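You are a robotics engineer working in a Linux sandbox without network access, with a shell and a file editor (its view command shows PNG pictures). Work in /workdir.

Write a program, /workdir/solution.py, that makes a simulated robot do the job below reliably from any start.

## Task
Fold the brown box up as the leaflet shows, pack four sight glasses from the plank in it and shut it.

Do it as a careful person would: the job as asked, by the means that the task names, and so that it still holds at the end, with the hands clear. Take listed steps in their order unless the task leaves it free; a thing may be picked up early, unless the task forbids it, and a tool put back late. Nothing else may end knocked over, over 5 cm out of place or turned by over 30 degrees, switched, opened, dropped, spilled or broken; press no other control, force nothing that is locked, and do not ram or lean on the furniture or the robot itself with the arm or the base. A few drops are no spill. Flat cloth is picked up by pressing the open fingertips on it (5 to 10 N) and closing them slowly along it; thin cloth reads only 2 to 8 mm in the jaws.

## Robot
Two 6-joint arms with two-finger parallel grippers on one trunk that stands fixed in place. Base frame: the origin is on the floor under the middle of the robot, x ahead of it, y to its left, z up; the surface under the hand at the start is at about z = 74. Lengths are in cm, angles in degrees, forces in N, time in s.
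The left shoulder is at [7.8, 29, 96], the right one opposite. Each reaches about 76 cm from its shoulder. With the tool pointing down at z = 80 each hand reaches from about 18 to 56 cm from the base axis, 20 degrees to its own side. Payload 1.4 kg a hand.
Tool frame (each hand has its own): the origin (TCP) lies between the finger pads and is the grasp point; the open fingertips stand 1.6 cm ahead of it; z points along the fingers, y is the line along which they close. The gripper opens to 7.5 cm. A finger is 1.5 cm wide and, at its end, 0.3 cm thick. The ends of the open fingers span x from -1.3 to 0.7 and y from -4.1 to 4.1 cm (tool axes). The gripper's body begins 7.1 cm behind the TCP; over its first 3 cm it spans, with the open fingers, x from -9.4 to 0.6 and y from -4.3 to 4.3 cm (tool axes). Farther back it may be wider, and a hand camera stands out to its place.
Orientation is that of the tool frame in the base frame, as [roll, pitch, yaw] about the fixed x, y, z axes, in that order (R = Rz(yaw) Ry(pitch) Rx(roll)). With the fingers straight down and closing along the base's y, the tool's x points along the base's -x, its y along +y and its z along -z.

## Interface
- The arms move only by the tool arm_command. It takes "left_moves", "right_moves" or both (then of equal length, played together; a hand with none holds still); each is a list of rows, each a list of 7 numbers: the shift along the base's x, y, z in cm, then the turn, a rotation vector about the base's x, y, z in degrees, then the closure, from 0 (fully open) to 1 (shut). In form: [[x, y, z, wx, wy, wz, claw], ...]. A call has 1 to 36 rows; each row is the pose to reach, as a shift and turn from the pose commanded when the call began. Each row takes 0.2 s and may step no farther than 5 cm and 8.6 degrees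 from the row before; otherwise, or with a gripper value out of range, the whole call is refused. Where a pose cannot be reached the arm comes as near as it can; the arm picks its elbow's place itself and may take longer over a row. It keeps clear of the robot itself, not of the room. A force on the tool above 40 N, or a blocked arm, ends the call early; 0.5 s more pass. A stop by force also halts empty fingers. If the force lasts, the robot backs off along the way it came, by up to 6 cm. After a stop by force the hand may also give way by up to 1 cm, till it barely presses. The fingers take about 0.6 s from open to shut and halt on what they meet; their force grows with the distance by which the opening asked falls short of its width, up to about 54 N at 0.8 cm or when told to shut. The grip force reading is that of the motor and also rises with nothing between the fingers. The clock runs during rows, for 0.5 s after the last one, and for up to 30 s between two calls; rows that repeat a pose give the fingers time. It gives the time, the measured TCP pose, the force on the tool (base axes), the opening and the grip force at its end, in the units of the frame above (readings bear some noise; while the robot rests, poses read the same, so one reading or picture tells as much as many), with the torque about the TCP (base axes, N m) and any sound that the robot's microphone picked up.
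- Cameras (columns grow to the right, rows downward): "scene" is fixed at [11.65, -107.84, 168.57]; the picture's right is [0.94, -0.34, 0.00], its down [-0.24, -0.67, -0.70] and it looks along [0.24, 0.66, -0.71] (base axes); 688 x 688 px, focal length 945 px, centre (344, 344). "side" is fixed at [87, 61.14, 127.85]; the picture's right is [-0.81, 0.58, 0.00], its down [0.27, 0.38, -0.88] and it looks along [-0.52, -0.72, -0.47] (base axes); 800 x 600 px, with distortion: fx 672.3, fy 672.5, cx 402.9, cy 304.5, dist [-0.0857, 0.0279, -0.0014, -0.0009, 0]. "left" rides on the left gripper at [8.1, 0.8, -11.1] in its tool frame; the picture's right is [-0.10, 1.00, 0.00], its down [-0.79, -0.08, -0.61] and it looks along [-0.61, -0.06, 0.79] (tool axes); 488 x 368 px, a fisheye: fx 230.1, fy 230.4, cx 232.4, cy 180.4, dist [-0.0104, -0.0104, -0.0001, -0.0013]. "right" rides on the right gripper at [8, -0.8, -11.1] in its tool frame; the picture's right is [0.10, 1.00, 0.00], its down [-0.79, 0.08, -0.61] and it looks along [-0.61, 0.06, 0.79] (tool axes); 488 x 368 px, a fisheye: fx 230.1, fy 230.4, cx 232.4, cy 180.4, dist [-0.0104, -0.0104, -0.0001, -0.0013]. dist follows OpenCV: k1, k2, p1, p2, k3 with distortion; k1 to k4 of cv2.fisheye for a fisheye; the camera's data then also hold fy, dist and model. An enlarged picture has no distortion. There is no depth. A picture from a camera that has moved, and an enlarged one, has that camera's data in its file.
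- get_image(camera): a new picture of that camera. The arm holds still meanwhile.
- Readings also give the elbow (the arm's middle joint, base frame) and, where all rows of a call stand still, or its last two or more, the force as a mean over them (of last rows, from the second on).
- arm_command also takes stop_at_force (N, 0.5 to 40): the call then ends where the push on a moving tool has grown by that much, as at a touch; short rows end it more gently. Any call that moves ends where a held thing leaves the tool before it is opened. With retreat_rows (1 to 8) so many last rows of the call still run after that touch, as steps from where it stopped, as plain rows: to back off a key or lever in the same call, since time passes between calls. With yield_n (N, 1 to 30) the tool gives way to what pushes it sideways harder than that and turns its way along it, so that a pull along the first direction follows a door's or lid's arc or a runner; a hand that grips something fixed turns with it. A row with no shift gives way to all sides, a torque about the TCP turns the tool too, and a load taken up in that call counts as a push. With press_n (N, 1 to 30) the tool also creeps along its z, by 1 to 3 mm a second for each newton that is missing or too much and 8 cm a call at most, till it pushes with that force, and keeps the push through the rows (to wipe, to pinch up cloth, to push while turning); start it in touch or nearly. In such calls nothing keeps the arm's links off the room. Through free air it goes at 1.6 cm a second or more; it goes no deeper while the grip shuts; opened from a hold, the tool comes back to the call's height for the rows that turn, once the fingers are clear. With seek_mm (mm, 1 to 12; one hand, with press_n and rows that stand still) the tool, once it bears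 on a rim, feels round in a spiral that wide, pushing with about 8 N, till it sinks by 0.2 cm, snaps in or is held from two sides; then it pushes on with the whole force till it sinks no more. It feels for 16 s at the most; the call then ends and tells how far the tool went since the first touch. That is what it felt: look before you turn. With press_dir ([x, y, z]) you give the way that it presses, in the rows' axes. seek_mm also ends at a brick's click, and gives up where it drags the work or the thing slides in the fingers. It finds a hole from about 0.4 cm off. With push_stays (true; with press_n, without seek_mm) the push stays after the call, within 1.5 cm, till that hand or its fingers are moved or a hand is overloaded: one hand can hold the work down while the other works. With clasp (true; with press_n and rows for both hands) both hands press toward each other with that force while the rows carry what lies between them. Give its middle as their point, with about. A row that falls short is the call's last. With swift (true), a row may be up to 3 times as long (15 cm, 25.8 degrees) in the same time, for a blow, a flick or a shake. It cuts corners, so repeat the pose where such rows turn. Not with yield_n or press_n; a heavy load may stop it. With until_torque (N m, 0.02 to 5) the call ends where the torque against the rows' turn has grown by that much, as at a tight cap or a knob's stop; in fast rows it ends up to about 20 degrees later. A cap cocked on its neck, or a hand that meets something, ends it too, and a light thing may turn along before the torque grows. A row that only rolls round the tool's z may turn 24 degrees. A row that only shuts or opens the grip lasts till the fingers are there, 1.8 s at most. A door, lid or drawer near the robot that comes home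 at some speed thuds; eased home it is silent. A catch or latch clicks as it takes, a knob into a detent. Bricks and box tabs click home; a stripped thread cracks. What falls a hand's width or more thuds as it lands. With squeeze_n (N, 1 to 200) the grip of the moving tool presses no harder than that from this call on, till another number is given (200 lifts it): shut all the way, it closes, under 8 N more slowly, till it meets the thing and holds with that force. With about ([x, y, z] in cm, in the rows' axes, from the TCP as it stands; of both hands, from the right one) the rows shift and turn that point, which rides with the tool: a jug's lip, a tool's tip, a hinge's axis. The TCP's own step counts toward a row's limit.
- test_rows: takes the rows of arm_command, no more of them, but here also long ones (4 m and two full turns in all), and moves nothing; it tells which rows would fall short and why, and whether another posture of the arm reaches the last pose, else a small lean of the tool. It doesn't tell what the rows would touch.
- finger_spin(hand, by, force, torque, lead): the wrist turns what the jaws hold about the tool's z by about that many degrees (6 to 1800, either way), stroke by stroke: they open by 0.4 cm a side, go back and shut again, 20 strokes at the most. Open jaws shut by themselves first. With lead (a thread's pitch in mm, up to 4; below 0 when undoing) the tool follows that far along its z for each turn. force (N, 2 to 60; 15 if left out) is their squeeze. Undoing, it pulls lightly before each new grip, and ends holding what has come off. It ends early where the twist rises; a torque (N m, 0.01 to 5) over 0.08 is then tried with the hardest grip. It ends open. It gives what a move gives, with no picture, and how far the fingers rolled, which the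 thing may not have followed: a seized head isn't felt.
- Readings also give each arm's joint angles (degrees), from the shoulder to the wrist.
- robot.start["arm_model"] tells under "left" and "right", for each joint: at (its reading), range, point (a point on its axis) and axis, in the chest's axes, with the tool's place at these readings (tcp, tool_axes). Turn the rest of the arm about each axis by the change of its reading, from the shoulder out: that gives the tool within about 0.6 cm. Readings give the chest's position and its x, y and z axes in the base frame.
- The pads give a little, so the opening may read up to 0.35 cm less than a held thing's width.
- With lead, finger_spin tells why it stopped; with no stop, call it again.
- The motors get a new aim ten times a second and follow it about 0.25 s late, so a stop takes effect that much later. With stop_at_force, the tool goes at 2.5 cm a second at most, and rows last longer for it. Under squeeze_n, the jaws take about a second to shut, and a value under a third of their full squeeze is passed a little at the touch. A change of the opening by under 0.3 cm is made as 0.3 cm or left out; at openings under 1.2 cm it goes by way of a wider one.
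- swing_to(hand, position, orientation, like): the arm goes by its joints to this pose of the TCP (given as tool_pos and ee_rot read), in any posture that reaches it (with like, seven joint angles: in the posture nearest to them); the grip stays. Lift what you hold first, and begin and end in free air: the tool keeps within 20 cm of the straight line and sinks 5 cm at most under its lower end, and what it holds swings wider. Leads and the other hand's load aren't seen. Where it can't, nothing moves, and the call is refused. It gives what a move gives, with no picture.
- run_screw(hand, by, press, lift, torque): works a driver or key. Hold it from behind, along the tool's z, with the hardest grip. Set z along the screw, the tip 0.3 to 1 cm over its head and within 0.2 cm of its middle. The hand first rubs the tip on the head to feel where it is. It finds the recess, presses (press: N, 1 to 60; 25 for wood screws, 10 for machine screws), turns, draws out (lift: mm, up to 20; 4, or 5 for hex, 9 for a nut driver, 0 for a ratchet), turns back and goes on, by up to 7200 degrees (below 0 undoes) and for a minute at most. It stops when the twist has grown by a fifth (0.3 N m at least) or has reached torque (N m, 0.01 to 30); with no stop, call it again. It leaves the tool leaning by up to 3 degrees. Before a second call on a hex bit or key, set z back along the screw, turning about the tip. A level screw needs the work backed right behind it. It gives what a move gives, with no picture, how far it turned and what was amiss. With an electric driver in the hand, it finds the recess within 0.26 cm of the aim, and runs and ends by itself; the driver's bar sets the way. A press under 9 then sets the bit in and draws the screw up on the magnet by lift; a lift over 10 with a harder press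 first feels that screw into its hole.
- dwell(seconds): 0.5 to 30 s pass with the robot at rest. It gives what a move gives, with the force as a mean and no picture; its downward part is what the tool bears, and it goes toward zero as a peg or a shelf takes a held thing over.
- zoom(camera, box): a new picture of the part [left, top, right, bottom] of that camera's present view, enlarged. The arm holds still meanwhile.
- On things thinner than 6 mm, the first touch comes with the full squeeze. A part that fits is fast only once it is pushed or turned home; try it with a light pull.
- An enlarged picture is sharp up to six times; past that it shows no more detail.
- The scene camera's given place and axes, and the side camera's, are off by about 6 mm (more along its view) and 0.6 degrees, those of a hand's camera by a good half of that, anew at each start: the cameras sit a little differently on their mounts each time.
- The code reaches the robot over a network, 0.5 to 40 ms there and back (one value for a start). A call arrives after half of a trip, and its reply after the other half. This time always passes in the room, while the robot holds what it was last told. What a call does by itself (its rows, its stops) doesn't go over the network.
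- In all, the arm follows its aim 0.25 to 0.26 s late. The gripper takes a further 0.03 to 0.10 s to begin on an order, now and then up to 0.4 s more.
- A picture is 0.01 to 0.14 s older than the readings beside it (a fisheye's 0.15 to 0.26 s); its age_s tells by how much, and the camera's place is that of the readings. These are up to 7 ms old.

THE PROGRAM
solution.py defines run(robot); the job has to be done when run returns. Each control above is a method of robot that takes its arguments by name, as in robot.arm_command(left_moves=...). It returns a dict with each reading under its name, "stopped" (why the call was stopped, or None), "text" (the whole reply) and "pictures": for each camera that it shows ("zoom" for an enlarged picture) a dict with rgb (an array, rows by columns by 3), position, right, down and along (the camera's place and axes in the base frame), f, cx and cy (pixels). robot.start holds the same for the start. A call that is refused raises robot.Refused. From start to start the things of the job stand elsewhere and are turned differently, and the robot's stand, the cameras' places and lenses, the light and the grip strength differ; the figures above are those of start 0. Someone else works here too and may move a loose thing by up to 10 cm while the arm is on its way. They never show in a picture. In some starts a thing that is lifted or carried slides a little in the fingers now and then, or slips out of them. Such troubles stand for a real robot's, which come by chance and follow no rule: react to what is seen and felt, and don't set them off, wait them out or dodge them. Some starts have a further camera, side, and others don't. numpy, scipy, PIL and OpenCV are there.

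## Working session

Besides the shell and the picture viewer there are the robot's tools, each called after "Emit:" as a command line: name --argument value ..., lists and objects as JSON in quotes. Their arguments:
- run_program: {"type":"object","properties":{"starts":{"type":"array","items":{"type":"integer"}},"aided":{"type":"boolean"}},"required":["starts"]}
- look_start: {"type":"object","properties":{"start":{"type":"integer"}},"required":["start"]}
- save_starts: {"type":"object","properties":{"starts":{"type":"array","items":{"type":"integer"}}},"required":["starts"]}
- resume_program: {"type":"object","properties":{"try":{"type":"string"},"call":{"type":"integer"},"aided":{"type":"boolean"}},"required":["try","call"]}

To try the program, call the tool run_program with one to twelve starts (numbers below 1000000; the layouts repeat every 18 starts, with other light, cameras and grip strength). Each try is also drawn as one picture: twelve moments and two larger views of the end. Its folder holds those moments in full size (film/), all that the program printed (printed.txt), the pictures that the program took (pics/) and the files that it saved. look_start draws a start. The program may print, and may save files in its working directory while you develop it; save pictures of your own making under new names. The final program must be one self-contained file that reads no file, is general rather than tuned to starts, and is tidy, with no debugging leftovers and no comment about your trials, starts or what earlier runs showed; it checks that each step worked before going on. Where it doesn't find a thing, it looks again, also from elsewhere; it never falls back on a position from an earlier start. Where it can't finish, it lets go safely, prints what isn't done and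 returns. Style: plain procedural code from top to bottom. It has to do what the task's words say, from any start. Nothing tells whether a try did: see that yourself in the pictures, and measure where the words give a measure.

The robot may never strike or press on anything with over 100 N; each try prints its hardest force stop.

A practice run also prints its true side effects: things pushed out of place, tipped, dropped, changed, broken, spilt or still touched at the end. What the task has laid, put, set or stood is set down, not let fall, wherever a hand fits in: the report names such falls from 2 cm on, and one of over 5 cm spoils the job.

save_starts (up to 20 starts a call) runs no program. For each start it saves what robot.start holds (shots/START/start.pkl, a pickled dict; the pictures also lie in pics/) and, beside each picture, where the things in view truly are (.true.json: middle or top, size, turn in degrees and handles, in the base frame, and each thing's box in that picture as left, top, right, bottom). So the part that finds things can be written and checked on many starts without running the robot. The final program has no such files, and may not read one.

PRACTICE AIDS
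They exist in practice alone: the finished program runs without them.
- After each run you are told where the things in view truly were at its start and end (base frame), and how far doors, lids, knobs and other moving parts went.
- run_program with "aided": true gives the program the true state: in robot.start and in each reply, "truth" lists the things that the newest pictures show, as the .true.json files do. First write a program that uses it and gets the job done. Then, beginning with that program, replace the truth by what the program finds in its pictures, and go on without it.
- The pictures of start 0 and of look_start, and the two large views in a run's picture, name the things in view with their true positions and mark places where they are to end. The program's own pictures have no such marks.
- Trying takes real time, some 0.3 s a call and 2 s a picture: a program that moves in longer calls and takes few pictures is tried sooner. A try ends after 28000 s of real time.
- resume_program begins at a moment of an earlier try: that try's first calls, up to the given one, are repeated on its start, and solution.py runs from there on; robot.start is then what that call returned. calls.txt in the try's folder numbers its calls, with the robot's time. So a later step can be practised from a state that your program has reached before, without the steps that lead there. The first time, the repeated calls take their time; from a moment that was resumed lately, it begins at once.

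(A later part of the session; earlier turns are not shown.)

```bash
cd /workdir && cat lib.py
```

```text
import numpy as np, cv2, pickle, time, re
from scipy.spatial.transform import Rotation as Rot
np.set_printoptions(precision=2,suppress=True,linewidth=170)
TABLE=74.0
UP=np.array([0,0,1.]); EX=np.array([1.,0,0]); EY=np.array([0,1.,0]); Z3=np.zeros(3); Z6=np.zeros(6)
HANDS=('left','right')
class S: pass
def unit(v):
    v=np.asarray(v,float); return v/np.linalg.norm(v)
def rot(axis,deg):
    x,y,z=unit(axis); K=np.array([[0,-z,y],[z,0,-x],[-y,x,0]]); a=np.radians(deg)
    return np.eye(3)+np.sin(a)*K+(1-np.cos(a))*K@K
def rotvec(R): return np.degrees(Rot.from_matrix(R).as_rotvec())
def from_rpy(a): return Rot.from_euler('xyz',a,degrees=True).as_matrix()
def sind(a): return np.sin(np.radians(a))
def cosd(a): return np.cos(np.radians(a))
FLIP=np.diag([-1.,1,-1])
def ik(h,tip,R):
    s=1 if h=='left' else -1
    W=np.asarray(tip)-18.23*R[:,2]-4.4*R[:,0]
    d=W[:2]-[6,30*s]; a=np.degrees(np.arctan2(d[1],d[0]))
    M=rot(UP,-a)@R@FLIP
    pit,rol,yw=np.degrees([np.arctan2(M[0,2],M[2,2]),-np.arcsin(np.clip(M[1,2],-1,1)),np.arctan2(M[1,0],M[1,1])])
    r=np.hypot(*d)-2+7.4*sind(pit); z=W[2]-96+7.4*cosd(pit)
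    L1,L2=26.4,np.hypot(24.5,6); c=(r*r+z*z-L1*L1-L2*L2)/(2*L1*L2)
    if abs(c)>1: return None
    b=np.arccos(c)
    q2=np.degrees(np.arctan2(r,z)-np.arctan2(L2*np.sin(b),L1+L2*np.cos(b)))
    q3=np.degrees(b+np.arctan2(6,24.5))
    return np.array([a,q2,q3,pit-q2-q3+180,rol,yw])
def fk(h,q):
    s=1 if h=='left' else -1
    Z=rot(UP,q[0]); b=np.array([6,30*s,96.]); sh=b+2*Z[:,0]
    A=Z@rot(EY,q[1]); el=sh+26.4*A[:,2]; B=Z@rot(EY,q[1]+q[2]-90); j4=el+B@[24.5,0,6]
    C=Z@rot(EY,q[1]+q[2]+q[3]-180); W=j4-7.4*C[:,2]; M=C@rot(EX,q[4])@rot(UP,q[5]); R=M@FLIP
    return W+18.23*R[:,2]+4.4*R[:,0],R,np.array([b,sh,el,j4,W,W]),np.array([UP,Z[:,1],Z[:,1],Z[:,1],C[:,0],M[:,2]]),(C,B,A)
STIFF=np.array([260,470,330,16,18,13.])
def deflect(h,x):
    """command that leaves the point `at` of the tool at p while force F acts on it"""
    R=x['R']; tip=x['p']-R@x['at']; q=ik(h,tip,R)
    if q is None: return tip,R
    _,_,pts,ax,_=fk(h,q)
    tau=np.sum(ax*np.cross((x['p']-pts)/100,x['F']),1)
    return fk(h,q-np.degrees(tau/STIFF)+x['bias'])[:2]
LO=np.array([-140,-88,2,-88,-88,-118.]); HI=np.array([140,118,175,88,88,118.])
def margin(h,tip,R):
    q=ik(h,tip,R)
    if q is None: return -99
    pts=np.asarray(tip)+(np.array([[8.1,0,-12.7],[-4.4,0,-14],[-4.4,0,-20],[-9.4,0,-9.5]])@R.T)
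    d=np.linalg.norm(np.maximum(np.abs(pts-[4.1,0,82.3])-[12.2,43,2.6],0),axis=1)-[2.5,4,5,2.5]
    return min(np.minimum(q-LO,HI-q).min(),(q[2]-13.8-10)/3,d.min())
CAPS=[(0,[-.2,0,1.2],[-1.2,0,-5],.5),(0,[-.5,0,-6],[-9.5,0,-6],1.2),(0,[1,3.9,-8.7],[-9.5,4.2,-7.3],.6),(0,[1,-3.9,-8.7],[-9.5,-4.2,-7.3],.6),
(0,[-4.4,0,-10],[-4.4,0,-16.6],2.9),(0,[-2,0,-11.2],[9,0,-12],1.),(1,[0,0,0],[.5,0,-7.9],3.3),(1,[2.6,0,-5],[7.2,0,-7.1],3.3),(2,[-24.5,0,.5],[.5,0,0],4.1),(3,[0,0,0],[0,0,-26],4.5)]
CP=np.array([np.linspace(c[1],c[2],9) for c in CAPS]); CF=[c[0] for c in CAPS]; CR=np.repeat([c[3] for c in CAPS],9)
def balls(h,tip,R):
    q=ik(h,tip,R)
    if q is None: return None
    _,_,pts,_,(C,B,A)=fk(h,q)
    fr=[(tip-1.6*R[:,2],R),(pts[3],C),(pts[3],B),(pts[2],A)]
    return np.vstack([fr[f][0]+c@fr[f][1].T for f,c in zip(CF,CP)])
def gap(l,r):
    a,b=balls('left',*l[:2]),balls('right',*r[:2])
    if a is None or b is None: return 99
    return (np.linalg.norm(a[:,None]-b[None],axis=2)-CR[:,None]-CR[None]).min()
def tool(cam_az,lean_az=0,lean=0):
    """fingers down, camera side toward azimuth cam_az, then the tips swung toward lean_az by lean"""
    R=rot(UP,cam_az)@np.diag([1.,-1,-1])
    return rot(rot(UP,lean_az)@[0,-1,0],lean)@R
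def init(robot):
    S.robot=robot; S.r=robot.start; S.aim={}; S.sent={}
    for h in HANDS:
        S.sent[h]=meas(h); o=S.r[h+'_opening']
        S.aim[h]=dict(p=meas(h)[0],R=meas(h)[1],w=7.5 if o>7.2 else o,F=Z3,at=Z3,bias=Z6)
    S.log=[]; S.T={}; upd(robot.start); S.pics=dict(robot.start.get('pictures') or {})
    if 'scene' not in S.pics:
        r=robot.get_image(camera='scene'); upd(r); S.pics.update(r['pictures'])
    if 'Fake' not in str(robot):
        if 'side' not in S.pics and S.r['time']>0:
            try: r=robot.get_image(camera='side'); upd(r); S.pics.update(r['pictures'])
            except robot.Refused: pass
        pickle.dump(dict(robot.start,pictures=S.pics,truth=list(S.T.values())),open('resume.pkl','wb'))
def upd(r):
    for t in r.get('truth') or []: S.T[t['name'].replace('brown box ','')]={**t,'when':S.r['time']}
def meas(h):
    R=from_rpy(S.r[h+'_ee_rot']); return np.array(S.r[h+'_tool_pos'])+1.6*R[:,2],R
def W(p=None,R=None,w=None,F=None,at=None,n=None,bias=None):
    return {k:(np.asarray(v,float) if k!='n' else v) for k,v in dict(p=p,R=R,w=w,F=F,at=at,n=n,bias=bias).items() if v is not None}
def blend(a,b,t):
    o={k:a[k]+(b[k]-a[k])*t for k in ('p','w','F','at','bias')}
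    o['R']=Rot.from_rotvec(rotvec(b['R']@a['R'].T)*t,degrees=True).as_matrix()@a['R']
    return o
def rows_for(h,ways,step,turn):
    a=S.aim[h]; out=[]
    for w in ways:
        b={**a,**w}
        ca,cb=[deflect(h,x) for x in (a,b)]
        n=max(w.get('n',1),int(np.ceil(max(np.linalg.norm(cb[0]-ca[0])/step,np.linalg.norm(rotvec(cb[1]@ca[1].T))/turn)-1e-6)))
        out+=[blend(a,b,k/n) for k in range(1,n+1)]; a=out[-1]
    return out
def where():
    import traceback; return ' '.join(f'{f.name}:{f.lineno}' for f in traceback.extract_stack() if 'solution' in f.filename and f.name not in ('where','move','mv'))
def move(left=None,right=None,step=3.5,turn=7.5,**kw):
    seq={h:rows_for(h,w,step,turn) for h,w in (('left',left),('right',right)) if w}
    n=max(len(v) for v in seq.values())
    for h in seq: seq[h]+=[seq[h][-1]]*(n-len(seq[h]))
    cmd={h:[deflect(h,x) for x in seq[h]] for h in seq}
    for h in seq:
        m=[margin(h,p,R) for p,R in cmd[h]]
        if min(m)<1.5: print('UNREACH',h,np.argmin(m),len(m),round(min(m),1),where())
    m=[gap(*[cmd[h][i] if h in seq else S.sent[h] for h in HANDS]) for i in range(n)]
    if min(m)<0.7: print('UNREACH gap',np.argmin(m),n,round(min(m),1),where())
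    i=0; big=3 if kw.get('swift') else 1
    while i<n:
        j=i
        while j<min(len(cmd[h]),i+36):
            prev={h:cmd[h][j-1] if j>i else S.sent[h] for h in seq}
            if any(np.linalg.norm(cmd[h][j][0]-prev[h][0])>4.5*big or np.linalg.norm(rotvec(cmd[h][j][1]@prev[h][1].T))>8.5*big for h in seq):
                for h in seq:
                    (p0,R0),(p1,R1)=prev[h],cmd[h][j]
                    cmd[h].insert(j,((p0+p1)/2,Rot.from_rotvec(rotvec(R1@R0.T)/2,degrees=True).as_matrix()@R0)); seq[h].insert(j,seq[h][j])
                n+=1
            else: j+=1
        a={}
        for h in seq:
            p0,R0=S.sent[h]
            a[h+'_moves']=[[*map(float,(p-1.6*R[:,2])-(p0-1.6*R0[:,2])),*map(float,rotvec(R@R0.T)),float(np.clip(1-x['w']/7.5,0,1))] for (p,R),x in zip(cmd[h][i:j],seq[h][i:j])]
        S.r=S.robot.arm_command(**a,**kw)
        for h in seq: S.sent[h]=cmd[h][j-1]; S.aim[h]=seq[h][j-1]
        S.log.append((dict(S.sent),{k:v for k,v in S.r.items() if k not in ('text','pictures')},kw)); pickle.dump(S.log,open('log2.pkl','wb'))
        extra=[k for k in S.r if not k.startswith(('left_','right_','chest','stopped')) and k not in ('text','time','pictures','truth') and 'allow a turn' not in k and 'so far' not in k]
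        for l in S.r.get('text','').splitlines():
            if re.search('click|thud|crack|heard|sound',l): print('   SOUND',l[:90])
        if extra: print('   note',{k:str(S.r[k])[:80] for k in extra})
        if any('reach' in k for k in extra): raise RuntimeError('reach')
        if S.r['stopped']:
            print('STOP',S.r['stopped'][15:23],'limit' if 'limit' in S.r['stopped'] else S.r['stopped'][31:50],end=' ')
            for h in (HANDS if 'limit' in S.r['stopped'] else seq): S.sent[h]=meas(h)
            if 'left the tool' in S.r['stopped']:
                i+=max(0,int(re.search(r'row (\d+)',S.r['stopped']).group(1))-1); continue
            for h in (HANDS if 'limit' in S.r['stopped'] else seq): S.aim[h]={**S.aim[h],'p':here(h),'R':meas(h)[1],'F':Z3,'bias':Z6}
            break
        i=j
    return S.r
def mv(h,ways,**kw): return move(**{h:ways},**kw)
def box_truth():
    t=S.T['brown box']; S.c=np.array([*t['centre'][:2],TABLE]); S.psi=(t['yaw']%360)-180
    if False:
        d=np.array(S.T['wall top']['pivot'])-S.c; a=np.degrees(np.arctan2(d[1],d[0]))-90
        if abs(a-S.psi)<1: S.psi=(a+S.psi)/2
    S.B=rot(UP,S.psi)
def P(u,v,z): return S.c+S.B@[u,v,z]
def V(u,v,z): return S.B@[u,v,z]
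def Tl(cam_az,lean_az=0,lean=0): return S.B@tool(cam_az,lean_az,lean)
def fs(v,n=1): return ' '.join(f'{x:.{n}f}' for x in v)
def show(tag,h):
    p,R=meas(h); a=S.aim[h]
    print(f'{tag} {h[0]}',fs(loc(h),2),'|e',fs(S.B.T@(here(h)-a['p'])),'|r',fs(S.B.T@rotvec(R@a['R'].T),0),'|F',fs(F(h),0),'|',S.r[h+'_opening'],S.r[h+'_finger_force'])
def proj(p,X):
    d=np.asarray(X)-p['position']; z=d@p['along']
    return np.array([p['cx']+p['f']*(d@p['right'])/z,p['cy']+p['f']*(d@p['down'])/z])
def snap(tag,X=None,half=20,cam='scene'):
    if X is None: X=P(0,0,3)
    p=S.pics[cam]; c=proj(p,X); s=half*p['f']/np.linalg.norm(np.asarray(X)-p['position'])
    H,Wd=p['rgb'].shape[:2]
    r=S.robot.zoom(camera=cam,box=[int(v) for v in [max(0,c[0]-s),max(0,c[1]-s),min(Wd,c[0]+s),min(H,c[1]+s)]])
    upd(r); report(tag,r); return r
def pic(tag,cam):
    r=S.robot.get_image(camera=cam); upd(r); report(tag,r); return r
SHORT={'right':'N','left':'F','front':'f','back':'b','side':'S','ear':'E','wall':'W','lid':'L','wing':'w','flap':'t','top':'T','inner':'I'}
def report(tag,r):
    o=[]
    for t in r.get('truth') or []:
        n=t['name'].replace('brown box ','')
        if 'now' in t and abs(t['now'])>0.5: o.append(f"{''.join(SHORT.get(x,x) for x in n.split())} {t['now']:.0f}")
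        if n=='brown box': o.append(f"box {t['centre'][0]} {t['centre'][1]} {t['yaw']%360-180:.0f}"+(f" tilt {t['tilt']}" if t['tilt'] else ''))
    print('==',tag,'; '.join(o))
def loc(h): return S.B.T@(here(h)-S.c)
def F(h): return S.B.T@S.r[h+'_contact_force']
def here(h):
    p,R=meas(h); return p+R@S.aim[h]['at']
def force(h): return np.array(S.r[h+'_contact_force'])
def trim(h,tol=.15,n=3):
    for i in range(n):
        a=S.aim[h]
        if np.linalg.norm(here(h)-a['p'])<tol: break
        qa,qm=ik(h,a['p']-a['R']@a['at'],a['R']),ik(h,*meas(h))
        if qa is None or qm is None: break
        mv(h,[W(bias=a['bias']+np.clip(qa-qm,-3,3))])
def touch(h,level=4.,dz=.2,n=14):
    f0=force(h)[2]
    for i in range(n):
        mv(h,[W(S.aim[h]['p']-dz*UP)])
        if force(h)[2]-f0>level and here(h)[2]-S.aim[h]['p'][2]>.05: return True
    print('no touch'); return False
def push(h,want,n=4,tol=2.5):
    """bring the force on the tool to `want` where it stands"""
    mv(h,[W(here(h),F=want,n=3)])
    for i in range(n):
        d=want-force(h)
        if np.linalg.norm(d)<tol: break
        mv(h,[W(here(h),F=S.aim[h]['F']+.6*d,n=2)])
def land(h,p,R,w,at=Z3,high=4):
    mv(h,[W(p+high*UP,R,w,Z3,at,bias=Z6),W(p+1.0*UP)]); trim(h); return touch(h)
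def floc(h,side):
    p,R=meas(h); return S.B.T@(p+R[:,1]*side*S.r[h+'_opening']/2-S.c)
def crease(th): return np.interp(th,[0,15,180],[0,15,81])*.2
def drag(h,to):
    land(h,P(0,-5,.3),Tl(270),7.5); push(h,8*UP); p=S.aim[h]['p']; f=S.aim[h]['F']; d=np.r_[to-S.c[:2],0]
    mv(h,[W(F=f-5*unit(d)),W(p+d)],step=.7); mv(h,[W(F=Z3),W(S.aim[h]['p']+7*UP)]); snap('drag'); box_truth()
    if 'Fake' in str(S.robot): S.c=np.r_[to,74]; S.T['brown box']['centre']=[*to,74]
def load_offset(h):
    R=meas(h)[1]; M=np.array(S.r[h+'_moment'])*100+np.cross(-1.6*R[:,2],force(h))
    return np.cross(UP,M)/max(5,force(h)[2])
def repoint(h,at):
    a=S.aim[h]; S.aim[h]={**a,'p':a['p']+a['R']@(at-a['at']),'at':at}
def opening(h): return S.r[h+'_opening']
def grip(h): return S.r[h+'_finger_force']
def go(h,p,R,w=None,via=()):
    a=S.aim[h]; q=[ik(h,a['p']-a['R']@a['at'],a['R']),*[ik(h,*x) for x in via],ik(h,p,R)]; repoint(h,Z3); ways=[]
    for a,b in zip(q,q[1:]):
        n=int(np.abs(b-a).max()/7)+1
        ways+=[W(*fk(h,a+(b-a)*k/n)[:2],w,Z3,bias=Z6) for k in range(1,n+1)]
    mv(h,ways,step=4.4,turn=8.4)
def park(h):
    s=1 if h=='left' else -1; repoint(h,Z3); p=S.aim[h]['p']
    if p[2]<TABLE+12: mv(h,[W(np.r_[p[:2],TABLE+12],F=Z3,bias=Z6)])
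    go(h,np.array([34,22 if s>0 else -46,96.]),tool(180))
```

```bash
cd /workdir && cat v.py vt.py e1.py
```

```text
def blank():
    """the die-cut: name -> parent, a point of its crease, its direction when flat, its outline"""
    def both(half): return half+[(-u,v) for u,v in half[::-1]]
    p={'base':(None,(0,0),(0,1),both([(8.25,-8.68),(8.25,8.65)])),
       'front':('base',(0,8.65),(0,1),both([(8.3,8.65),(8.3,12.97)])),
       'top':('front',(0,12.97),(0,1),both([(7.85,12.97),(7.85,13.72)])),
       'inner':('top',(0,13.72),(0,1),both([(7.85,13.72),(7.6,17.8)])),
       'back':('base',(0,-8.68),(0,-1),both([(8.3,-13.05),(8.3,-8.68)])),
       'lid':('back',(0,-13.05),(0,-1),both([(7.78,-29.35),(7.78,-13.05)])),
       'tuck':('lid',(0,-29.35),(0,-1),both([(6.05,-32.8),(7.2,-29.35)]))}
    for s,n in ((1,'far'),(-1,'near')):
        def side(points): return [(s*u,v) for u,v in points][::s]
        p[n]=('base',(s*8.25,0),(s,0),side([(8.25,-8.35),(12.48,-8.35),(12.48,8.35),(8.25,8.35)]))
        p[n+' front ear']=(n,(0,8.33),(0,1),side([(8.45,8.33),(12.3,8.33),(12.3,11.9),(11.3,13.9),(8.45,13.9)]))
        p[n+' back ear']=(n,(0,-8.33),(0,-1),side([(8.45,-13.4),(11.3,-13.4),(12.3,-11.6),(12.3,-8.33),(8.45,-8.33)]))
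        p[n+' wing']=('lid',(s*7.78,0),(s,0),side([(7.78,-28.7),(11.2,-27.4),(11.2,-17.7),(10.3,-15),(7.78,-13.65)]))
    return p
BLANK=blank()
def folded(angles):
    """each panel's turn and shift in the box frame"""
    out={}
    for n,(parent,at,way,_) in BLANK.items():
        R,t=out[parent] if parent else (np.eye(3),Z3)
        if angles.get(n):
            Q=rot((way[1],-way[0],0),angles[n]); a=np.array([*at,.15]); R,t=R@Q,t+R@(a-Q@a)
        out[n]=R,t
    return out
def rim_samples():
    pts,ends,panel=[],[],[]
    for i,(_,_,_,poly) in enumerate(BLANK.values()):
        for a,b in zip(np.array(poly),np.roll(poly,-1,0)):
            n=max(2,int(np.linalg.norm(b-a)/.45))
            for z in (0,.3):
                for k in (np.arange(n)+.5)/n:
                    pts.append([*(a+k*(b-a)),z]); ends.append([*(a+k*(b-a)+.2*unit(b-a)),z]); panel.append(i)
    return np.array(pts),np.array(ends),np.array(panel)
RIM,RIM_NEXT,RIM_PANEL=rim_samples()
def to_pixels(cam,X):
    d=np.asarray(X,float)-cam['position']; x,y,z=d@cam['right'],d@cam['down'],d@cam['along']
    if cam.get('model')=='fisheye':
        r=np.hypot(x,y)+1e-9; t=np.minimum(np.arctan2(r,z),1.7); k=cam['dist']; s=t*(1+k[0]*t**2+k[1]*t**4+k[2]*t**6+k[3]*t**8)/r
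    else: s=1/np.maximum(z,1e-3)
    return np.stack([cam['cx']+cam['f']*x*s,cam['cy']+cam.get('fy',cam['f'])*y*s],-1)
def to_rays(cam,px):
    a,b=(px[...,0]-cam['cx'])/cam['f'],(px[...,1]-cam['cy'])/cam.get('fy',cam['f']); r=np.hypot(a,b)+1e-9
    if cam.get('model')=='fisheye':
        t=r; k=cam['dist']
        for _ in range(5): t=np.minimum(r/(1+k[0]*t**2+k[1]*t**4+k[2]*t**6+k[3]*t**8),1.6)
    else: t=np.arctan(r)
    return (np.sin(t)*a/r)[...,None]*cam['right']+(np.sin(t)*b/r)[...,None]*cam['down']+np.cos(t)[...,None]*cam['along']
def redness(rgb):
    f=cv2.GaussianBlur(rgb.astype(np.float32),(0,0),.7)
    return (f[...,0]-f[...,1])/(f[...,0]+f[...,1]+12)
def sample(im,px):
    p=px.reshape(-1,1,2).astype(np.float32)-.5
    return np.concatenate([cv2.remap(im,p[i:i+30000],None,cv2.INTER_LINEAR,borderValue=0) for i in range(0,len(p),30000)]).reshape(px.shape[:-1])
def posed(x):
    """turn and place of the box frame for a state"""
    B=rot(UP,x['psi'])@rot(EX,-x.get('pitch',0))@rot(EY,x.get('roll',0))
    return B,np.array([x['x'],x['y'],TABLE+x.get('z',0)])
def corrected(view,x):
    """the camera as it truly sits: turned a little about the fingertip and a little higher or lower"""
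    cam=view['cam']; k=view['key']; Q=Rot.from_rotvec([x.get(k+a,0) for a in 'xyz'],degrees=True).as_matrix()
    out={**cam,**{a:Q@cam[a] for a in ('right','down','along')}}
    out['position']=view['tip']+Q@(cam['position']-view['tip'])+np.array([x.get(k+a,0) for a in 'uvh'])
    return out
def in_room(x,pts,panel):
    B,c=posed(x); f=folded(x).values(); R=np.array([B@a for a,_ in f]); t=np.array([c+B@b for _,b in f])
    return np.einsum('nij,nj->ni',R[panel],pts)+t[panel]
def outline(view,x):
    """the rim samples that lie on the box's silhouette, with their outward normals in the picture"""
    cam=corrected(view,x); X=in_room(x,RIM,RIM_PANEL); px=to_pixels(cam,X); t=to_pixels(cam,in_room(x,RIM_NEXT,RIM_PANEL))-px
    n=np.c_[t[:,1],-t[:,0]]/(np.linalg.norm(t,axis=1)[:,None]+1e-9)
    h,w=view['red'].shape; mask=np.zeros((2*h,2*w),np.uint8)
    for i in range(len(BLANK)):
        for z in (0,.3):
            q=px[(RIM_PANEL==i)&(RIM[:,2]==z)]
            cv2.fillPoly(mask,[np.round((2*np.clip(q,-3000,3000)-.5)*16).astype(np.int32)],1,shift=4)
        lo,hi=[np.round((2*np.clip(px[(RIM_PANEL==i)&(RIM[:,2]==z)],-3000,3000)-.5)*16).astype(np.int32) for z in (0,.3)]
        for quad in np.stack([lo,hi,np.roll(hi,1,0),np.roll(lo,1,0)],1): cv2.fillConvexPoly(mask,quad,1,shift=4)
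    m=sample(mask.astype(np.float32),2*(px[:,None]+n[:,None]*np.array([-4,-1.2,1.2,4])[:,None]))>.5
    side=np.where(m[:,1]&~m[:,2]&~m[:,3],1,np.where(m[:,2]&~m[:,1]&~m[:,0],-1,0))
    ok=(side!=0)&(px>3).all(1)&(px<[w-3,h-3]).all(1)&(np.linalg.norm(t,axis=1)>.25)&(sample(view['clear'],px)>.99)
    return np.flatnonzero(ok),px[ok],(n*side[:,None])[ok]
def edges(view,px,n,reach):
    """how far along each normal the nearest step from card to table lies"""
    k=np.arange(-reach-3,reach+3.1,.5); g=sample(view['red'],px[:,None]+n[:,None]*k[:,None]); lo,hi=view['levels']; mid=(lo+hi)/2; span=hi-lo
    j=np.arange(6,len(k)-7)
    step=(g[:,j]>=mid)&(g[:,j+1]<mid)&(np.maximum(g[:,j-3],g[:,j-6])>mid+.3*span)&(np.minimum(g[:,j+4],g[:,j+7])<mid-.25*span)
    best=np.argmin(np.where(step,np.abs(k[j]),1e3),1); i=np.arange(len(px)); a,b=g[i,j[best]],g[i,j[best]+1]
    return step.any(1),k[j[best]]+.5*(a-mid)/np.maximum(a-b,1e-6)
def fit(views,x,spread,reaches=(22,14,8,5,3,3)):
    """move the state, within its spread, till the silhouette lies on the card's edges"""
    names=list(spread); x0=np.array([x.get(n,0.) for n in names]); sd=np.array([spread[n] for n in names]); x={**x,**dict(zip(names,x0))}
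    return refine(views,x,names,x0,sd,reaches)
def refine(views,x,names,x0,sd,reaches):
    for reach in reaches:
        found=[]
        for view in views:
            i,px,n=outline(view,x)
            if len(i): ok,d=edges(view,px,n,reach); found.append((view,i[ok],px[ok]+d[ok,None]*n[ok],n[ok]))
        if sum(len(f[1]) for f in found)<10: return x,None
        def misfit(x): return np.concatenate([np.sum((to_pixels(corrected(v,x),in_room(x,RIM[i],RIM_PANEL[i]))-to)*n,1) for v,i,to,n in found])
        r0=misfit(x); J=np.array([misfit({**x,n:x[n]+.05})-r0 for n in names]).T/.05; at=np.array([x[n] for n in names]); d=np.zeros(len(names))
        for _ in range(5):
            r=r0+J@d; scale=max(.6,reach/4); w=1/(1+(r/scale)**2)**2/(2*scale)**2
            H=J.T@(J*w[:,None])+np.diag(sd**-2.); d=-np.linalg.solve(H,J.T@(w*r0)+(at-x0)/sd**2)
        x={**x,**dict(zip(names,at+d))}
    return x,dict(zip(names,np.sqrt(np.diag(np.linalg.inv(H)))))
def agreement(views,x):
    """numbers of silhouette samples that the pictures bear out, and that they contradict"""
    good=bad=0
    for view in views:
        i,px,n=outline(view,x)
        if len(i):
            ok,d=edges(view,px,n,2); lo,hi=view['levels']; g=sample(view['red'],px[:,None]+n[:,None]*np.array([-2.5,2.5])[:,None])
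            good+=ok.sum(); bad+=(~ok&((g[:,0]<lo+.25*(hi-lo))|(g[:,1]>hi-.2*(hi-lo)))).sum()
    return int(good),int(bad)
def make_view(cam,tip,key):
    red=redness(cam['rgb']); f=cv2.GaussianBlur(cam['rgb'],(0,0),1.5).astype(np.float32); lit=f.max(2)>28
    green=lit&(red<-.06)&(f[...,1]>f[...,2]); brown=lit&(red>.05)&(f[...,2]<.78*f[...,1])
    levels=(np.median(red[green]) if green.any() else -.2,np.median(red[brown]) if brown.any() else .15)
    return dict(cam=cam,tip=tip,key=key,red=red,levels=levels,clear=lit.astype(np.float32))
exec(open('/workdir/lib.py').read()); exec(open('/workdir/v.py').read())
import glob,sys
NAMES={'left side':'far','right side':'near','left front ear':'far front ear','right front ear':'near front ear','left back ear':'far back ear','right back ear':'near back ear','front wall':'front','wall top':'top','inner wall':'inner','back wall':'back','lid':'lid','lid flap':'tuck','left lid wing':'far wing','right lid wing':'near wing'}
def true_state(T):
    t=T['brown box']; x=dict(x=t['centre'][0],y=t['centre'][1],psi=t['yaw']%360-180)
    for k,n in NAMES.items():
        if k in T: x[n]=T[k]['now']
    return x
def load_obs(f):
    o=pickle.load(open(f,'rb')); h=o['h']; R=from_rpy(o['r'][h+'_ee_rot']); tip=np.array(o['r'][h+'_tool_pos'])+1.6*R[:,2]
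    return o,make_view(o['pic'],tip,'c'),R
def draw(view,x,txt='',s=1.):
    im=cv2.resize(view['cam']['rgb'][:,:,::-1],None,fx=s,fy=s,interpolation=cv2.INTER_CUBIC); i,px,n=outline(view,x)
    if len(i):
        ok,d=edges(view,px,n,2)
        for p,k in zip(px,ok): cv2.circle(im,tuple(np.round((p*s-.5)*8).astype(int)),6,(255,255,0) if k else (0,0,255),-1,shift=3)
    cv2.putText(im,txt,(5,im.shape[0]-8),0,.45,(0,255,255),1); return im
def sheet(T,c=4):
    T=T+[T[0]*0]*(-len(T)%c); cv2.imwrite('/workdir/view/a.png',np.vstack([np.hstack(T[i:i+c]) for i in range(0,len(T),c)]))
def lowest(h,p,R):
    b=balls(h,p,R)
    return -99 if b is None else (b[:,2]-CR).min()-TABLE
def run(robot):
    init(robot); box_truth(); rng=np.random.default_rng(1); out=[]
    for h in ('right','left'):
        o='left' if h=='right' else 'right'; go(o,np.array([30,42 if o=='left' else -52,95.]),tool(180))
        n=0
        for i in range(20000):
            R=tool(rng.uniform(60,300),rng.uniform(0,360),rng.uniform(0,45)); d=R@unit([-.25,0,1]); tgt=P(rng.uniform(-4,4),rng.uniform(-20,5) if h=='right' else rng.uniform(-5,8),0)
            H=rng.uniform(20,30); p=tgt+d*H/d[2]-R@[8.1,0,-12.7]
            if d[2]>-.6 or margin(h,p,R)<5 or p[0]>54: continue
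            a=ik(h,S.aim[h]['p'],S.aim[h]['R']); b=ik(h,p,R); way=[fk(h,a+(b-a)*t)[:2] for t in np.linspace(0,1,12)]
            if min(lowest(h,*w) for w in way)<6 or min(margin(h,*w) for w in way[1:])<2.5 or max(w[0][0] for w in way)>55: continue
            if min(gap(*([S.sent[o],w] if o=='left' else [w,S.sent[o]])) for w in way)<3: continue
            go(h,p,R,7.5); r=robot.get_image(camera=h); upd(r)
            if r['pictures']: out.append(dict(h=h,pic=r['pictures'][h],r={k:v for k,v in S.r.items() if k not in ('text','pictures','truth')},T=dict(S.T),cmd=S.sent[h]))
            n+=1
            if n==18: break
    pickle.dump(out,open('cal.pkl','wb'))
```

```bash
cd /workdir && for f in f1.py f2.py f4.py f5.py; do echo "#### $f"; cat $f; done
```

```text
#### f1.py
S.quiet=()
FLAPS={'far':('left side',(8.25,-2),0,4.23,270),'near':('right side',(-8.25,-2),180,4.23,270),
 'farw':('left lid wing',(7.78,-23),0,3.42,270),'nearw':('right lid wing',(-7.78,-23),180,3.42,270),
 'tuck':('lid flap',(0,-29.35),270,3.45,180),'inner':('inner wall',(0,13.2),90,4.5,180)}
def angle(name):
    if name=='inner wall': return sum(S.T.get(n,{}).get('now',0) for n in ('inner wall','wall top'))
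    return S.T.get(name,{}).get('now',0)
def look(h,tag=''):
    r=S.robot.get_image(camera=h); upd(r); r2=S.robot.get_image(camera='side' if 'side' in S.pics else 'scene'); upd(r2)
    if r['pictures']:
        S.nobs=getattr(S,'nobs',0)+1
        pickle.dump(dict(h=h,pic=r['pictures'][h],r={k:v for k,v in S.r.items() if k not in ('text','pictures','truth')},T=dict(S.T),tag=tag),open(f'obs{S.nobs:03d}.pkl','wb'))
    box_truth()
def state(tag):
    print('==',tag,f"t{S.r['time']:.0f} box {fs(S.c[:2])} {S.psi:.0f}",*[f"{''.join(SHORT.get(x,x) for x in n.split())}{t['now']:.0f}" for n,t in S.T.items() if abs(t.get('now',0))>1.5 and t.get('when')==S.r['time'] and n not in S.quiet],*([f"tilt {S.T['brown box']['tilt']}"] if S.T['brown box']['tilt'] else []))
def peek(tag):
    upd(S.robot.get_image(camera='side' if 'side' in S.pics else 'scene')); c,p,B=S.c,S.psi,S.B; box_truth(); state(tag); S.c,S.psi,S.B=c,p,B
def wall(s,goal=83,hold=12,tries=8,cam=270,ve=-11.3):
    h='right'; name='left side' if s>0 else 'right side'; out=90-90*s; L=4.23; level=-2; deep=150
    side=-np.sign(Tl(cam)[:,1]@V(s,0,0))
    def inner(w): return np.array([0,side*(w/2+.3),0])
    def more(): return S.aim[h]['F']+.7*(N-force(h)[2])*UP
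    for attempt in range(tries+1):
        repoint(h,Z3); mv(h,[W(P(s*8.25,-4,7.5),Tl(cam,out,5),7.5,Z3,bias=Z6)]); look(h,name); state(name)
        th=angle(name); o=V(s,0,0)
        if th>=goal or attempt==tries: return th>=goal
        if th<6:
            t0=level-4; N=24
            land(h,P(s*13.0,ve,0),Tl(cam,out,t0),7.5,at=-inner(6.9)); push(h,7*UP,2)
            mv(h,[W(F=S.aim[h]['F']+4*o),W(S.aim[h]['p']-1.4*o)],step=.3); push(h,N*UP)
            for i in range(24):
                t0+=.6; mv(h,[W(R=Tl(cam,out,t0),F=more())],squeeze_n=200)
                if load_offset(h)@o<1.5: break
            level=t0; txt=f'level {t0:.1f} lo {load_offset(h)@o:.1f}'; repoint(h,Z3); w=7.5
            while w>5.6 and grip(h)<11:
                w-=.35; mv(h,[W(w=w,F=more())]); txt+=f' g{grip(h):.0f}'
            w0=opening(h); repoint(h,inner(w0)); S.aim[h]['w']=0.; txt+=f' w0 {w0}'
            for t in (11,22,33):
                mv(h,[W(R=Tl(cam,out,level+t),F=more()+(4*o if t<30 else 0),at=inner(opening(h)-.2))],turn=6,squeeze_n=14); txt+=f' {opening(h)}/{force(h)[2]:.0f}'
                if S.r['stopped'] or opening(h)<4: break
            print(txt)
        else:
            d=min(4.5,7.5-L*cosd(th)-1.0); t0=level+1.5; N=21
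            land(h,P(s*(8.25-d-.3),-2,.3),Tl(cam,out,t0),7.5,at=inner(7.5)); push(h,N*UP); txt=f'd {d:.1f} lo {load_offset(h)@o:.1f}'; w=7.5
            while w>d+.6 and grip(h)<7:
                w-=.35; mv(h,[W(w=w,F=more(),at=inner(w))])
            S.aim[h]['w']=0.; txt+=f' w0 {opening(h)}'; T=38
            for t in (12,25,T):
                mv(h,[W(R=Tl(cam,out,level+t),F=more()+(5*o if t==12 else 0),at=inner(opening(h)-.4))],turn=5,squeeze_n=12); txt+=f' {opening(h)}/{force(h)[2]:.0f}'
                if S.r['stopped']: break
            if th>20 and not S.r['stopped']:
                w=opening(h); S.aim[h]['w']=w; wt=(d-.4)*sind(deep)/sind(deep-T)
                for x in np.linspace(w,wt,max(2,int((w-wt)/.45)+1))[1:]:
                    mv(h,[W(w=x,F=more(),at=inner(x),n=2)],squeeze_n=35); txt+=f' {opening(h)}/{force(h)[2]:.0f}'
                txt+=f' wt {wt:.1f}'; S.r=S.robot.dwell(seconds=hold); deep+=5
            print(txt,end=' '); peek('held')
        w=opening(h); S.aim[h]['w']=w; a=S.aim[h]
        mv(h,[W(w=7.5,at=inner(7.5),R=Tl(cam,out,level+20),F=6*UP,n=4),W(a['p']+6.5*UP,Tl(cam,out,10),F=Z3)],squeeze_n=200)
def place(to):
    h='right'
    for i in range(3):
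        if np.linalg.norm(S.c[:2]-to)<1.8: return
        land(h,P(0,-4,.3),Tl(270),7.5); push(h,9*UP); p=S.aim[h]['p']; f=S.aim[h]['F']; d=np.r_[to-S.c[:2],0]
        mv(h,[W(F=f-5*unit(d)),W(p+d)],step=.7); mv(h,[W(F=Z3),W(S.aim[h]['p']+8*UP)]); look(h,'drag')
        if 'Fake' in str(S.robot): S.c=np.r_[to,74]; S.T['brown box']['centre']=[*to,74]
#### f2.py
def rise(h,dz=8,**k):
    repoint(h,Z3); mv(h,[W(F=Z3),W(S.aim[h]['p']+dz*UP,bias=Z6,**k)])
def wall_angle(s): return angle('left side' if s>0 else 'right side')
def hold(h,s,v,R,z=1.4):
    u=s*(8.25+3*cosd(wall_angle(s)))
    mv(h,[W(P(u,v,8),R,4.5,Z3,Z3,bias=Z6)]); trim(h); mv(h,[W(P(u,v,z))]); trim(h)
    mv(h,[W(P(s*8.25,v,z),w=0,n=4),W(n=2)],squeeze_n=200); show('hold',h)
def let_go(h):
    mv(h,[W(here(h),w=4.5,F=Z3,n=3),W(here(h)+8*UP,bias=Z6)])
def tilted(R,az,deg): return rot(S.B@rot(UP,az)@[0,-1,0],deg)@R
def ear(h,s,e,R,top=150):
    th=wall_angle(s); r=4.1; w=3.6; R=tilted(R,90+90*s,8); at=np.array([0,np.sign(R[:,1]@V(s,0,0))*w/2,0])
    def way(f,z=1.3,off=0):
        rho=1.2*abs(sind(f))+.7*max(0,-cosd(f))+off; k=np.interp(f,[0,15,155],[0,1.5,4])
        n=np.array([s*cosd(f),e*sind(f),0]); q=np.array([s*(8.4+z*cosd(82)),e*8.33,z])+r*np.array([-s*sind(f),e*cosd(f),0])+rho*n
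        return W(P(*q),R,w,k*V(*n),at)
    mv(h,[way(0,7,1.5)]); trim(h); mv(h,[way(0,1.3,1.8)]+[way(f) for f in range(0,top+1,15)],step=1.)
    show('ear',h); peek('bent')
    mv(h,[way(top-40),way(top-55,7.5)],step=2)
def ears():
    hold('left',-1,6,tilted(Tl(90,270,32),0,6)); look('right'); state('held')
    for s,e in ((1,1),(1,-1),(-1,-1)): ear('right',s,e,Tl(270,90,8 if e>0 else 33))
    let_go('left'); mv('left',[W(P(-9,12,9),Tl(90,270,25),3.6)]); look('right'); state('ears')
    hold('right',1,-4,tilted(Tl(270,90,25),180,4)); look('left'); state('held')
    ear('left',-1,1,Tl(90,270,33)); look('left'); state('ears')
def front():
    h='left'; side=20; u=1.
    def way(v,z,lean,w,Fv=0,Fz=0): return W(P(u,v,z),tilted(Tl(180,0,side),270,lean),w,V(0,Fv,Fz),np.array([0,-w/2,0]))
    def arc(a,r=7,k=2): return way(8.65+r*cosd(a),.15+r*sind(a),45,0,k*sind(a),-k*cosd(a))
    a=dict(S.aim['right']); piv=P(0,-8.68,0)
    def pitch(b): Q=rot(V(1,0,0),b); return W(piv+Q@(a['p']-piv),Q@a['R'])
    mv(h,[way(16,12,45,0),way(21,9,45,0)]); mv('right',[pitch(15)],turn=3); mv(h,[way(20.3,2.6,45,0)]); trim(h); peek('pitched')
    mv(h,[way(15.2,2.4,45,0)],step=1); peek('under')
    move(left=[{**arc(x),'n':3} for x in (30,42,54)],right=[{**pitch(x),'n':3} for x in (10,5,0)]); peek('54'); show('',h)
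    mv(h,[arc(x,k=3) for x in (66,78,90)],step=.8); peek('90'); show('',h)
    for v,z,lean,w,fv,fz in ((7.2,7.2,38,4.5,3,-2),(5.8,6.2,30,4.5,3,-4),(5.2,4.8,25,4.3,0,5),(5.4,3.2,14,3.8,-3,4),(6.0,1.6,4,3.0,-3,2),(6.8,1.2,0,2.1,0,0)):
        mv(h,[way(v,z,lean,w,fv,abs(fz))],step=.6,turn=4); peek(f'{v} {z}'); show('',h)
    mv(h,[W(P(u,8.35,1.2),w=0,at=Z3,F=Z3,n=5),W(n=3)]); peek('shut'); show('',h); print(S.r['text'][-300:])
    let_go(h); look(h); state('front')
#### f4.py
def swung(h,a,piv,Q,**k): return W(piv+Q@(a['p']-piv),Q@a['R'],**k)
def fly(*stops):
    """left hand takes the tray through (front edge, psi, pitch) stops"""
    a=S.aim['left']; p=S.B.T@(a['p']-S.c); R=S.B.T@a['R']; ways=[]
    x0=np.r_[P(0,8.8,0),S.psi,getattr(S,'pitch',0)]
    for x1 in stops:
        for t in np.linspace(0,1,4)[1:]:
            x=x0+t*(np.array(x1)-x0); S.B=rot(UP,x[3])@rot(EX,-x[4]); S.c=x[:3]-S.B@[0,8.8,0]; ways.append(W(P(*p),S.B@R))
        x0=np.array(x1,float)
    S.psi,S.pitch=x0[3:]; mv('left',ways,step=2.5,turn=6); trim('left')
def lid_truth(h='right'):
    c=(S.c,S.psi,S.B); look(h,'lid'); S.c,S.psi,S.B=c
    d=V(0,-1,-.07); U=V(1,0,0); guess=(P(0,-13.05,-.1),unit(d),np.cross(unit(d),U),U)
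    if 'Fake' in str(S.robot): return guess
    for cam in ('scene','left'): upd(S.robot.get_image(camera=cam))
    upd(S.robot.get_image(camera='side'))
    from scipy.optimize import least_squares
    seen={n:t for n,t in S.T.items() if n in ('lid','lid flap','left lid wing','right lid wing','back wall','brown box') and t['when']>=S.r['time']-.01}
    def fr(x): M=Rot.from_rotvec(x[3:]).as_matrix()@np.c_[guess[3],guess[1],guess[2]]; return guess[0]+x[:3],M[:,1],M[:,2],M[:,0]
    def res(x):
        o,d,n,U=fr(x); r=[x[:3]*.05,x[3:]*.5]
        for k,t in seen.items():
            if k=='lid': r+=[o-t['pivot'],15*np.cross(U,t['axis']),o+8.15*d-t['centre']]
            if k=='lid flap': r+=[o+16.3*d-t['pivot'],15*np.cross(U,t['axis'])]
            if 'wing' in k: r+=[np.cross(o+(7.78 if 'left' in k else -7.78)*U-t['pivot'],d),15*np.cross(d,t['axis'])]
            if k=='brown box': r+=[.5*(o-13.05*d+n-t['centre'])]
        return np.concatenate(r)
    x=least_squares(res,np.zeros(6)).x; o,d,n,U=fr(x); print('lid',list(seen),S.B.T@(o+16.3*d-guess[0]-16.3*guess[1]),S.B.T@np.degrees(x[3:]))
    return o,d,n,U
def flappose(s,f,fr,r=2.2,back=0,shift=Z3,**k):
    o,d,n,U=fr; e=s*cosd(f)*U+sind(f)*n
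    return W(o+s*7.78*U+(12.3+back)*d+r*e+shift,np.c_[-e,np.cross(d,e),-d],**k)
def wing2(s,fr,top=120):
    h='right'; a=flappose(s,0,fr,back=9); go(h,a['p'],a['R'],6.); trim(h); mv(h,[flappose(s,0,fr)],step=1.5); trim(h)
    mv(h,[W(w=0,n=4),W(n=2)],squeeze_n=25); show('wing',h)
    mv(h,[flappose(s,f,fr) for f in np.linspace(0,top,9)[1:]],turn=6); peek('rolled'); show('',h)
    mv(h,[flappose(s,f,fr) for f in (100,80,62)]); mv(h,[W(w=2.5,n=3),flappose(s,62,fr,back=8)]); peek('let')
def tuckpose(f,fr,back=0,lam=35,**k):
    o,d,n,U=fr; e=d*cosd(f)+n*sind(f); z=-e*cosd(lam)+U*sind(lam); x=-(U*cosd(lam)+e*sind(lam))
    return W(o+16.3*d+1.5*e-back*z,np.c_[x,np.cross(z,x),z],**k)
def tuck2(fr,top=112):
    h='right'; a=tuckpose(0,fr,6); go(h,a['p'],a['R'],6.); trim(h); mv(h,[tuckpose(0,fr)],step=1.5); trim(h)
    mv(h,[W(w=0,n=4),W(n=2)],squeeze_n=25); show('tuck',h)
    mv(h,[tuckpose(f,fr) for f in np.linspace(0,top,9)[1:]],turn=6); peek('rolled'); show('',h)
    mv(h,[tuckpose(f,fr) for f in (95,78,60)]); mv(h,[W(w=2.5,n=3),tuckpose(60,fr,6)]); peek('let')
def setair(*x): S.B=rot(UP,x[3])@rot(EX,-x[4]); S.c=np.array(x[:3])-S.B@[0,8.8,0]; S.psi,S.pitch=x[3:]
S.quiet=('right front ear','left front ear','inner wall','front wall','wall top','left side','right side','left back ear','right back ear')
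def view_lid(s):
    fr=(P(0,-13.05,0),V(0,-1,0),V(0,0,1),V(1,0,0)); a=flappose(s,-30,fr,0,12,4*fr[2]); go('right',a['p'],a['R'],7.5); return lid_truth()
def flatten(s,N=21):
    h='right'; cam=270; out=90-90*s; d=4.0; v=-22; side=-np.sign(Tl(cam)[:,1]@V(s,0,0)); o=V(s,0,0)
    def inner(w): return np.array([0,side*w/2,0])
    def more(): return S.aim[h]['F']+.7*(N-force(h)[2])*UP
    go(h,P(s*7.5,v,9),Tl(cam,out,10),7.5); land(h,P(s*(7.78-d),v,.3),Tl(cam,out,10),7.5,at=inner(7.5),high=5); push(h,N*UP); txt=''
    for w,t in ((6.3,12),(5.7,22),(5.1,31),(4.4,38),(3.6,40),(2.8,38),(2.2,32),(2.0,18),(2.0,6)):
        mv(h,[W(R=Tl(cam,out,t),w=w,F=more(),at=inner(w),n=2)],squeeze_n=30); upd(S.robot.get_image(camera='side')); txt+=f' {angle("left lid wing" if s>0 else "right lid wing"):.0f}:{opening(h)}/{grip(h):.0f}/{force(h)[2]:.0f}'
        if S.r['stopped']: break
    print(txt); show('',h)
    mv(h,[W(R=Tl(cam,out,30),w=3.,at=inner(3.),F=8*UP,n=2),W(w=7.5,at=inner(7.5),n=4),W(S.aim[h]['p']+7*UP,F=Z3)],squeeze_n=200); repoint(h,Z3); look(h,'wing'); state('flattened')
#### f5.py
def flatten(name,u,v,out,cam,N=22,d=4.5,hold=15):
    h='right'; o=V(cosd(out),sind(out),0); side=-np.sign(Tl(cam)[:,1]@o)
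    def inner(w): return np.array([0,side*w/2,0])
    def more(): return S.aim[h]['F']+.7*(N-force(h)[2])*UP
    go(h,P(u,v,9),Tl(cam,out,10),7.5); land(h,P(u,v,.3)-d*o,Tl(cam,out,10),7.5,at=inner(7.5),high=5); push(h,N*UP); txt=''
    for i,part in enumerate((((6.4,19),(5.3,30)),((4.1,36),(3.2,36)),((2.6,31),(2.1,19),(2.0,5)))):
        f=more()+(3*o if i==0 else 0)
        mv(h,[W(R=Tl(cam,out,t),w=w,F=f,at=inner(w),n=2) for w,t in part],squeeze_n=30); upd(S.robot.get_image(camera='side')); txt+=f' {angle(name):.0f}:{opening(h)}/{grip(h):.0f}/{force(h)[2]:.0f}'
        if S.r['stopped']: break
    S.r=S.robot.dwell(seconds=hold); peek('held'); print(txt); show('',h)
    mv(h,[W(R=Tl(cam,out,30),w=3.,at=inner(3.),F=8*UP,n=2),W(w=7.5,at=inner(7.5),n=4),W(S.aim[h]['p']+7*UP,F=Z3)],squeeze_n=200); repoint(h,Z3); look(h,'wing'); state('flattened')
def staple(s):
    h='right'; R=Tl(270,90,36); side=-np.sign(R[:,1]@V(s,0,0)); r=3.9
    def way(a,w,z=1.5): return W(P(s*(8.25-r*sind(a)),-8.33-r*cosd(a)-1.3,z),R,w,Z3,np.array([0,side*w/2,0]))
    go(h,P(s*8,-12,8),R,7.5); mv(h,[way(55,7.5,7)]); trim(h)
    mv(h,[way(55,7.5),way(90,7.),way(115,6.),way(140,4.5)],step=1.); hinges('swept')
    mv(h,[W(P(s*8.1,-5.9,1.5),w=0,at=Z3,n=5),W(n=2)],squeeze_n=15); hinges('stapled'); show('',h)
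    mv(h,[{**way(140,4.5),'n':4},way(115,6.),way(90,7.),way(70,7.5),way(70,7.5,8)],step=1.5,squeeze_n=200); repoint(h,Z3); hinges('free')
def hinges(tag):
    for cam in ('side','scene'): upd(S.robot.get_image(camera=cam))
    c=(S.c,S.psi,S.B); box_truth(); state(tag); S.c,S.psi,S.B=c
def lidpoint(beta,tl,s,off=.25):
    a=beta+tl; return P(0,-8.68-4.37*cosd(beta)-s*cosd(a)-off*sind(a),.15+4.37*sind(beta)+s*sind(a)-off*cosd(a))
def pitch_back(top=80):
    h='right'; R=Tl(180,0,25)
    go(h,P(0,8.35,9),R,4.); trim(h); mv(h,[W(P(0,8.35,1.6))]); trim(h); mv(h,[W(w=0,n=4),W(n=3)],squeeze_n=200); show('hold',h)
    a=dict(S.aim[h]); piv=P(0,-8.68,.15)
    mv(h,[swung(h,a,piv,rot(V(1,0,0),b),F=2*UP) for b in np.linspace(0,top,7)[1:]],turn=6); show('pitched',h); hinges('pitched')
    mv(h,[swung(h,a,piv,rot(V(1,0,0),b),F=Z3) for b in np.linspace(top,0,7)[1:]],turn=7); let_go(h); look(h,'pitched'); state('back')
def radial(h,p): return np.degrees(np.arctan2(p[1]-(30 if h=='left' else -30),p[0]-6))
def pack(g,spot):
    h='left'; g=np.r_[g[:2],75.35]; p=P(*spot,.85); a,b=radial(h,g),radial(h,p)
    lean=next(l for l in range(10,60,3) if min(margin(h,x+z*UP,tool(c+180,c,l)) for x,c in ((g,a),(p,b)) for z in (0,9))>2); R=tool(a+180,a,lean); print(lean,end=' ')
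    go(h,g+8*UP,R,7.5); mv(h,[W(g+3*UP)]); trim(h); mv(h,[W(g)],step=1.5); trim(h,n=1); mv(h,[W(w=0,n=4),W(n=2)],squeeze_n=25); o=opening(h)
    mv(h,[W(g+9*UP)]); R=tool(b+180,b,lean)
    go(h,p+9*UP,R); mv(h,[W(p+3*UP)]); trim(h); mv(h,[W(p)],step=1); print('glass',o,opening(h),end=' '); show('',h)
    mv(h,[W(w=6.1,n=3),W(p+9*UP)])
def raise_lid():
    h='right'; R=Tl(150,60,55); u=2
    go('left',P(-2,12,8),Tl(180,270,50),0); mv('left',[W(P(-2,11,3.8))]); trim('left'); mv('left',[W(P(-2,9.1,3.8))],step=1); trim('left')
    go(h,P(u,-35,10),R,0); mv(h,[W(P(u,-33,2.2))]); trim(h); mv(h,[W(P(u,-27.5,2.2))],step=1.5); hinges('under')
    mv(h,[W(P(u,-27,6)),W(P(u,-23,10))],step=1.5); hinges('35')
    mv(h,[W(P(u,-15,9))],step=1.5); hinges('55')
    mv(h,[W(P(u,-11,7.5),Tl(165,75,45)),W(P(u,-8.9,7.5))],step=1); trim(h,n=1); hinges('up'); show('',h)
def shut():
    h='right'; du=V(2,0,0)
    for l,s in ((20,4),(40,5.5),(55,7.5),(68,9.5),(76,10)):
        mv(h,[W(du+lidpoint(90,l,s),Tl(165,75,45-l/4))],step=.7); trim(h,n=1); hinges(f'L{l}')
        if np.linalg.norm(force(h))>14: raise RuntimeError('jam')
    show('',h)
def tuck_in():
    h='right'; du=V(2,0,0)
    mv('left',[W(P(-2,12,4)),W(P(-2,11.8,6.2))]); trim('left'); mv('left',[W(P(-2,9,6.2))],step=.5); hinges('half'); mv('left',[W(P(-2,7.2,6.2))],step=.5); trim('left',n=1); hinges('guided'); show('','left')
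    mv(h,[W(du+lidpoint(90,85,10.3))],step=.4); trim(h,n=1); hinges(f'L83'); show('',h)
    mv('left',[W(P(-2,11,6)),W(P(-2,13,7))],step=1); hinges('left off')
    mv(h,[W(du+lidpoint(90,90,11.6))],step=.4); push(h,12*UP,2); hinges('pressed'); show('',h)
    S.r=S.robot.dwell(seconds=20); rise(h,12); hinges('free')
    for i in range(4): S.r=S.robot.dwell(seconds=20); hinges('later')
```

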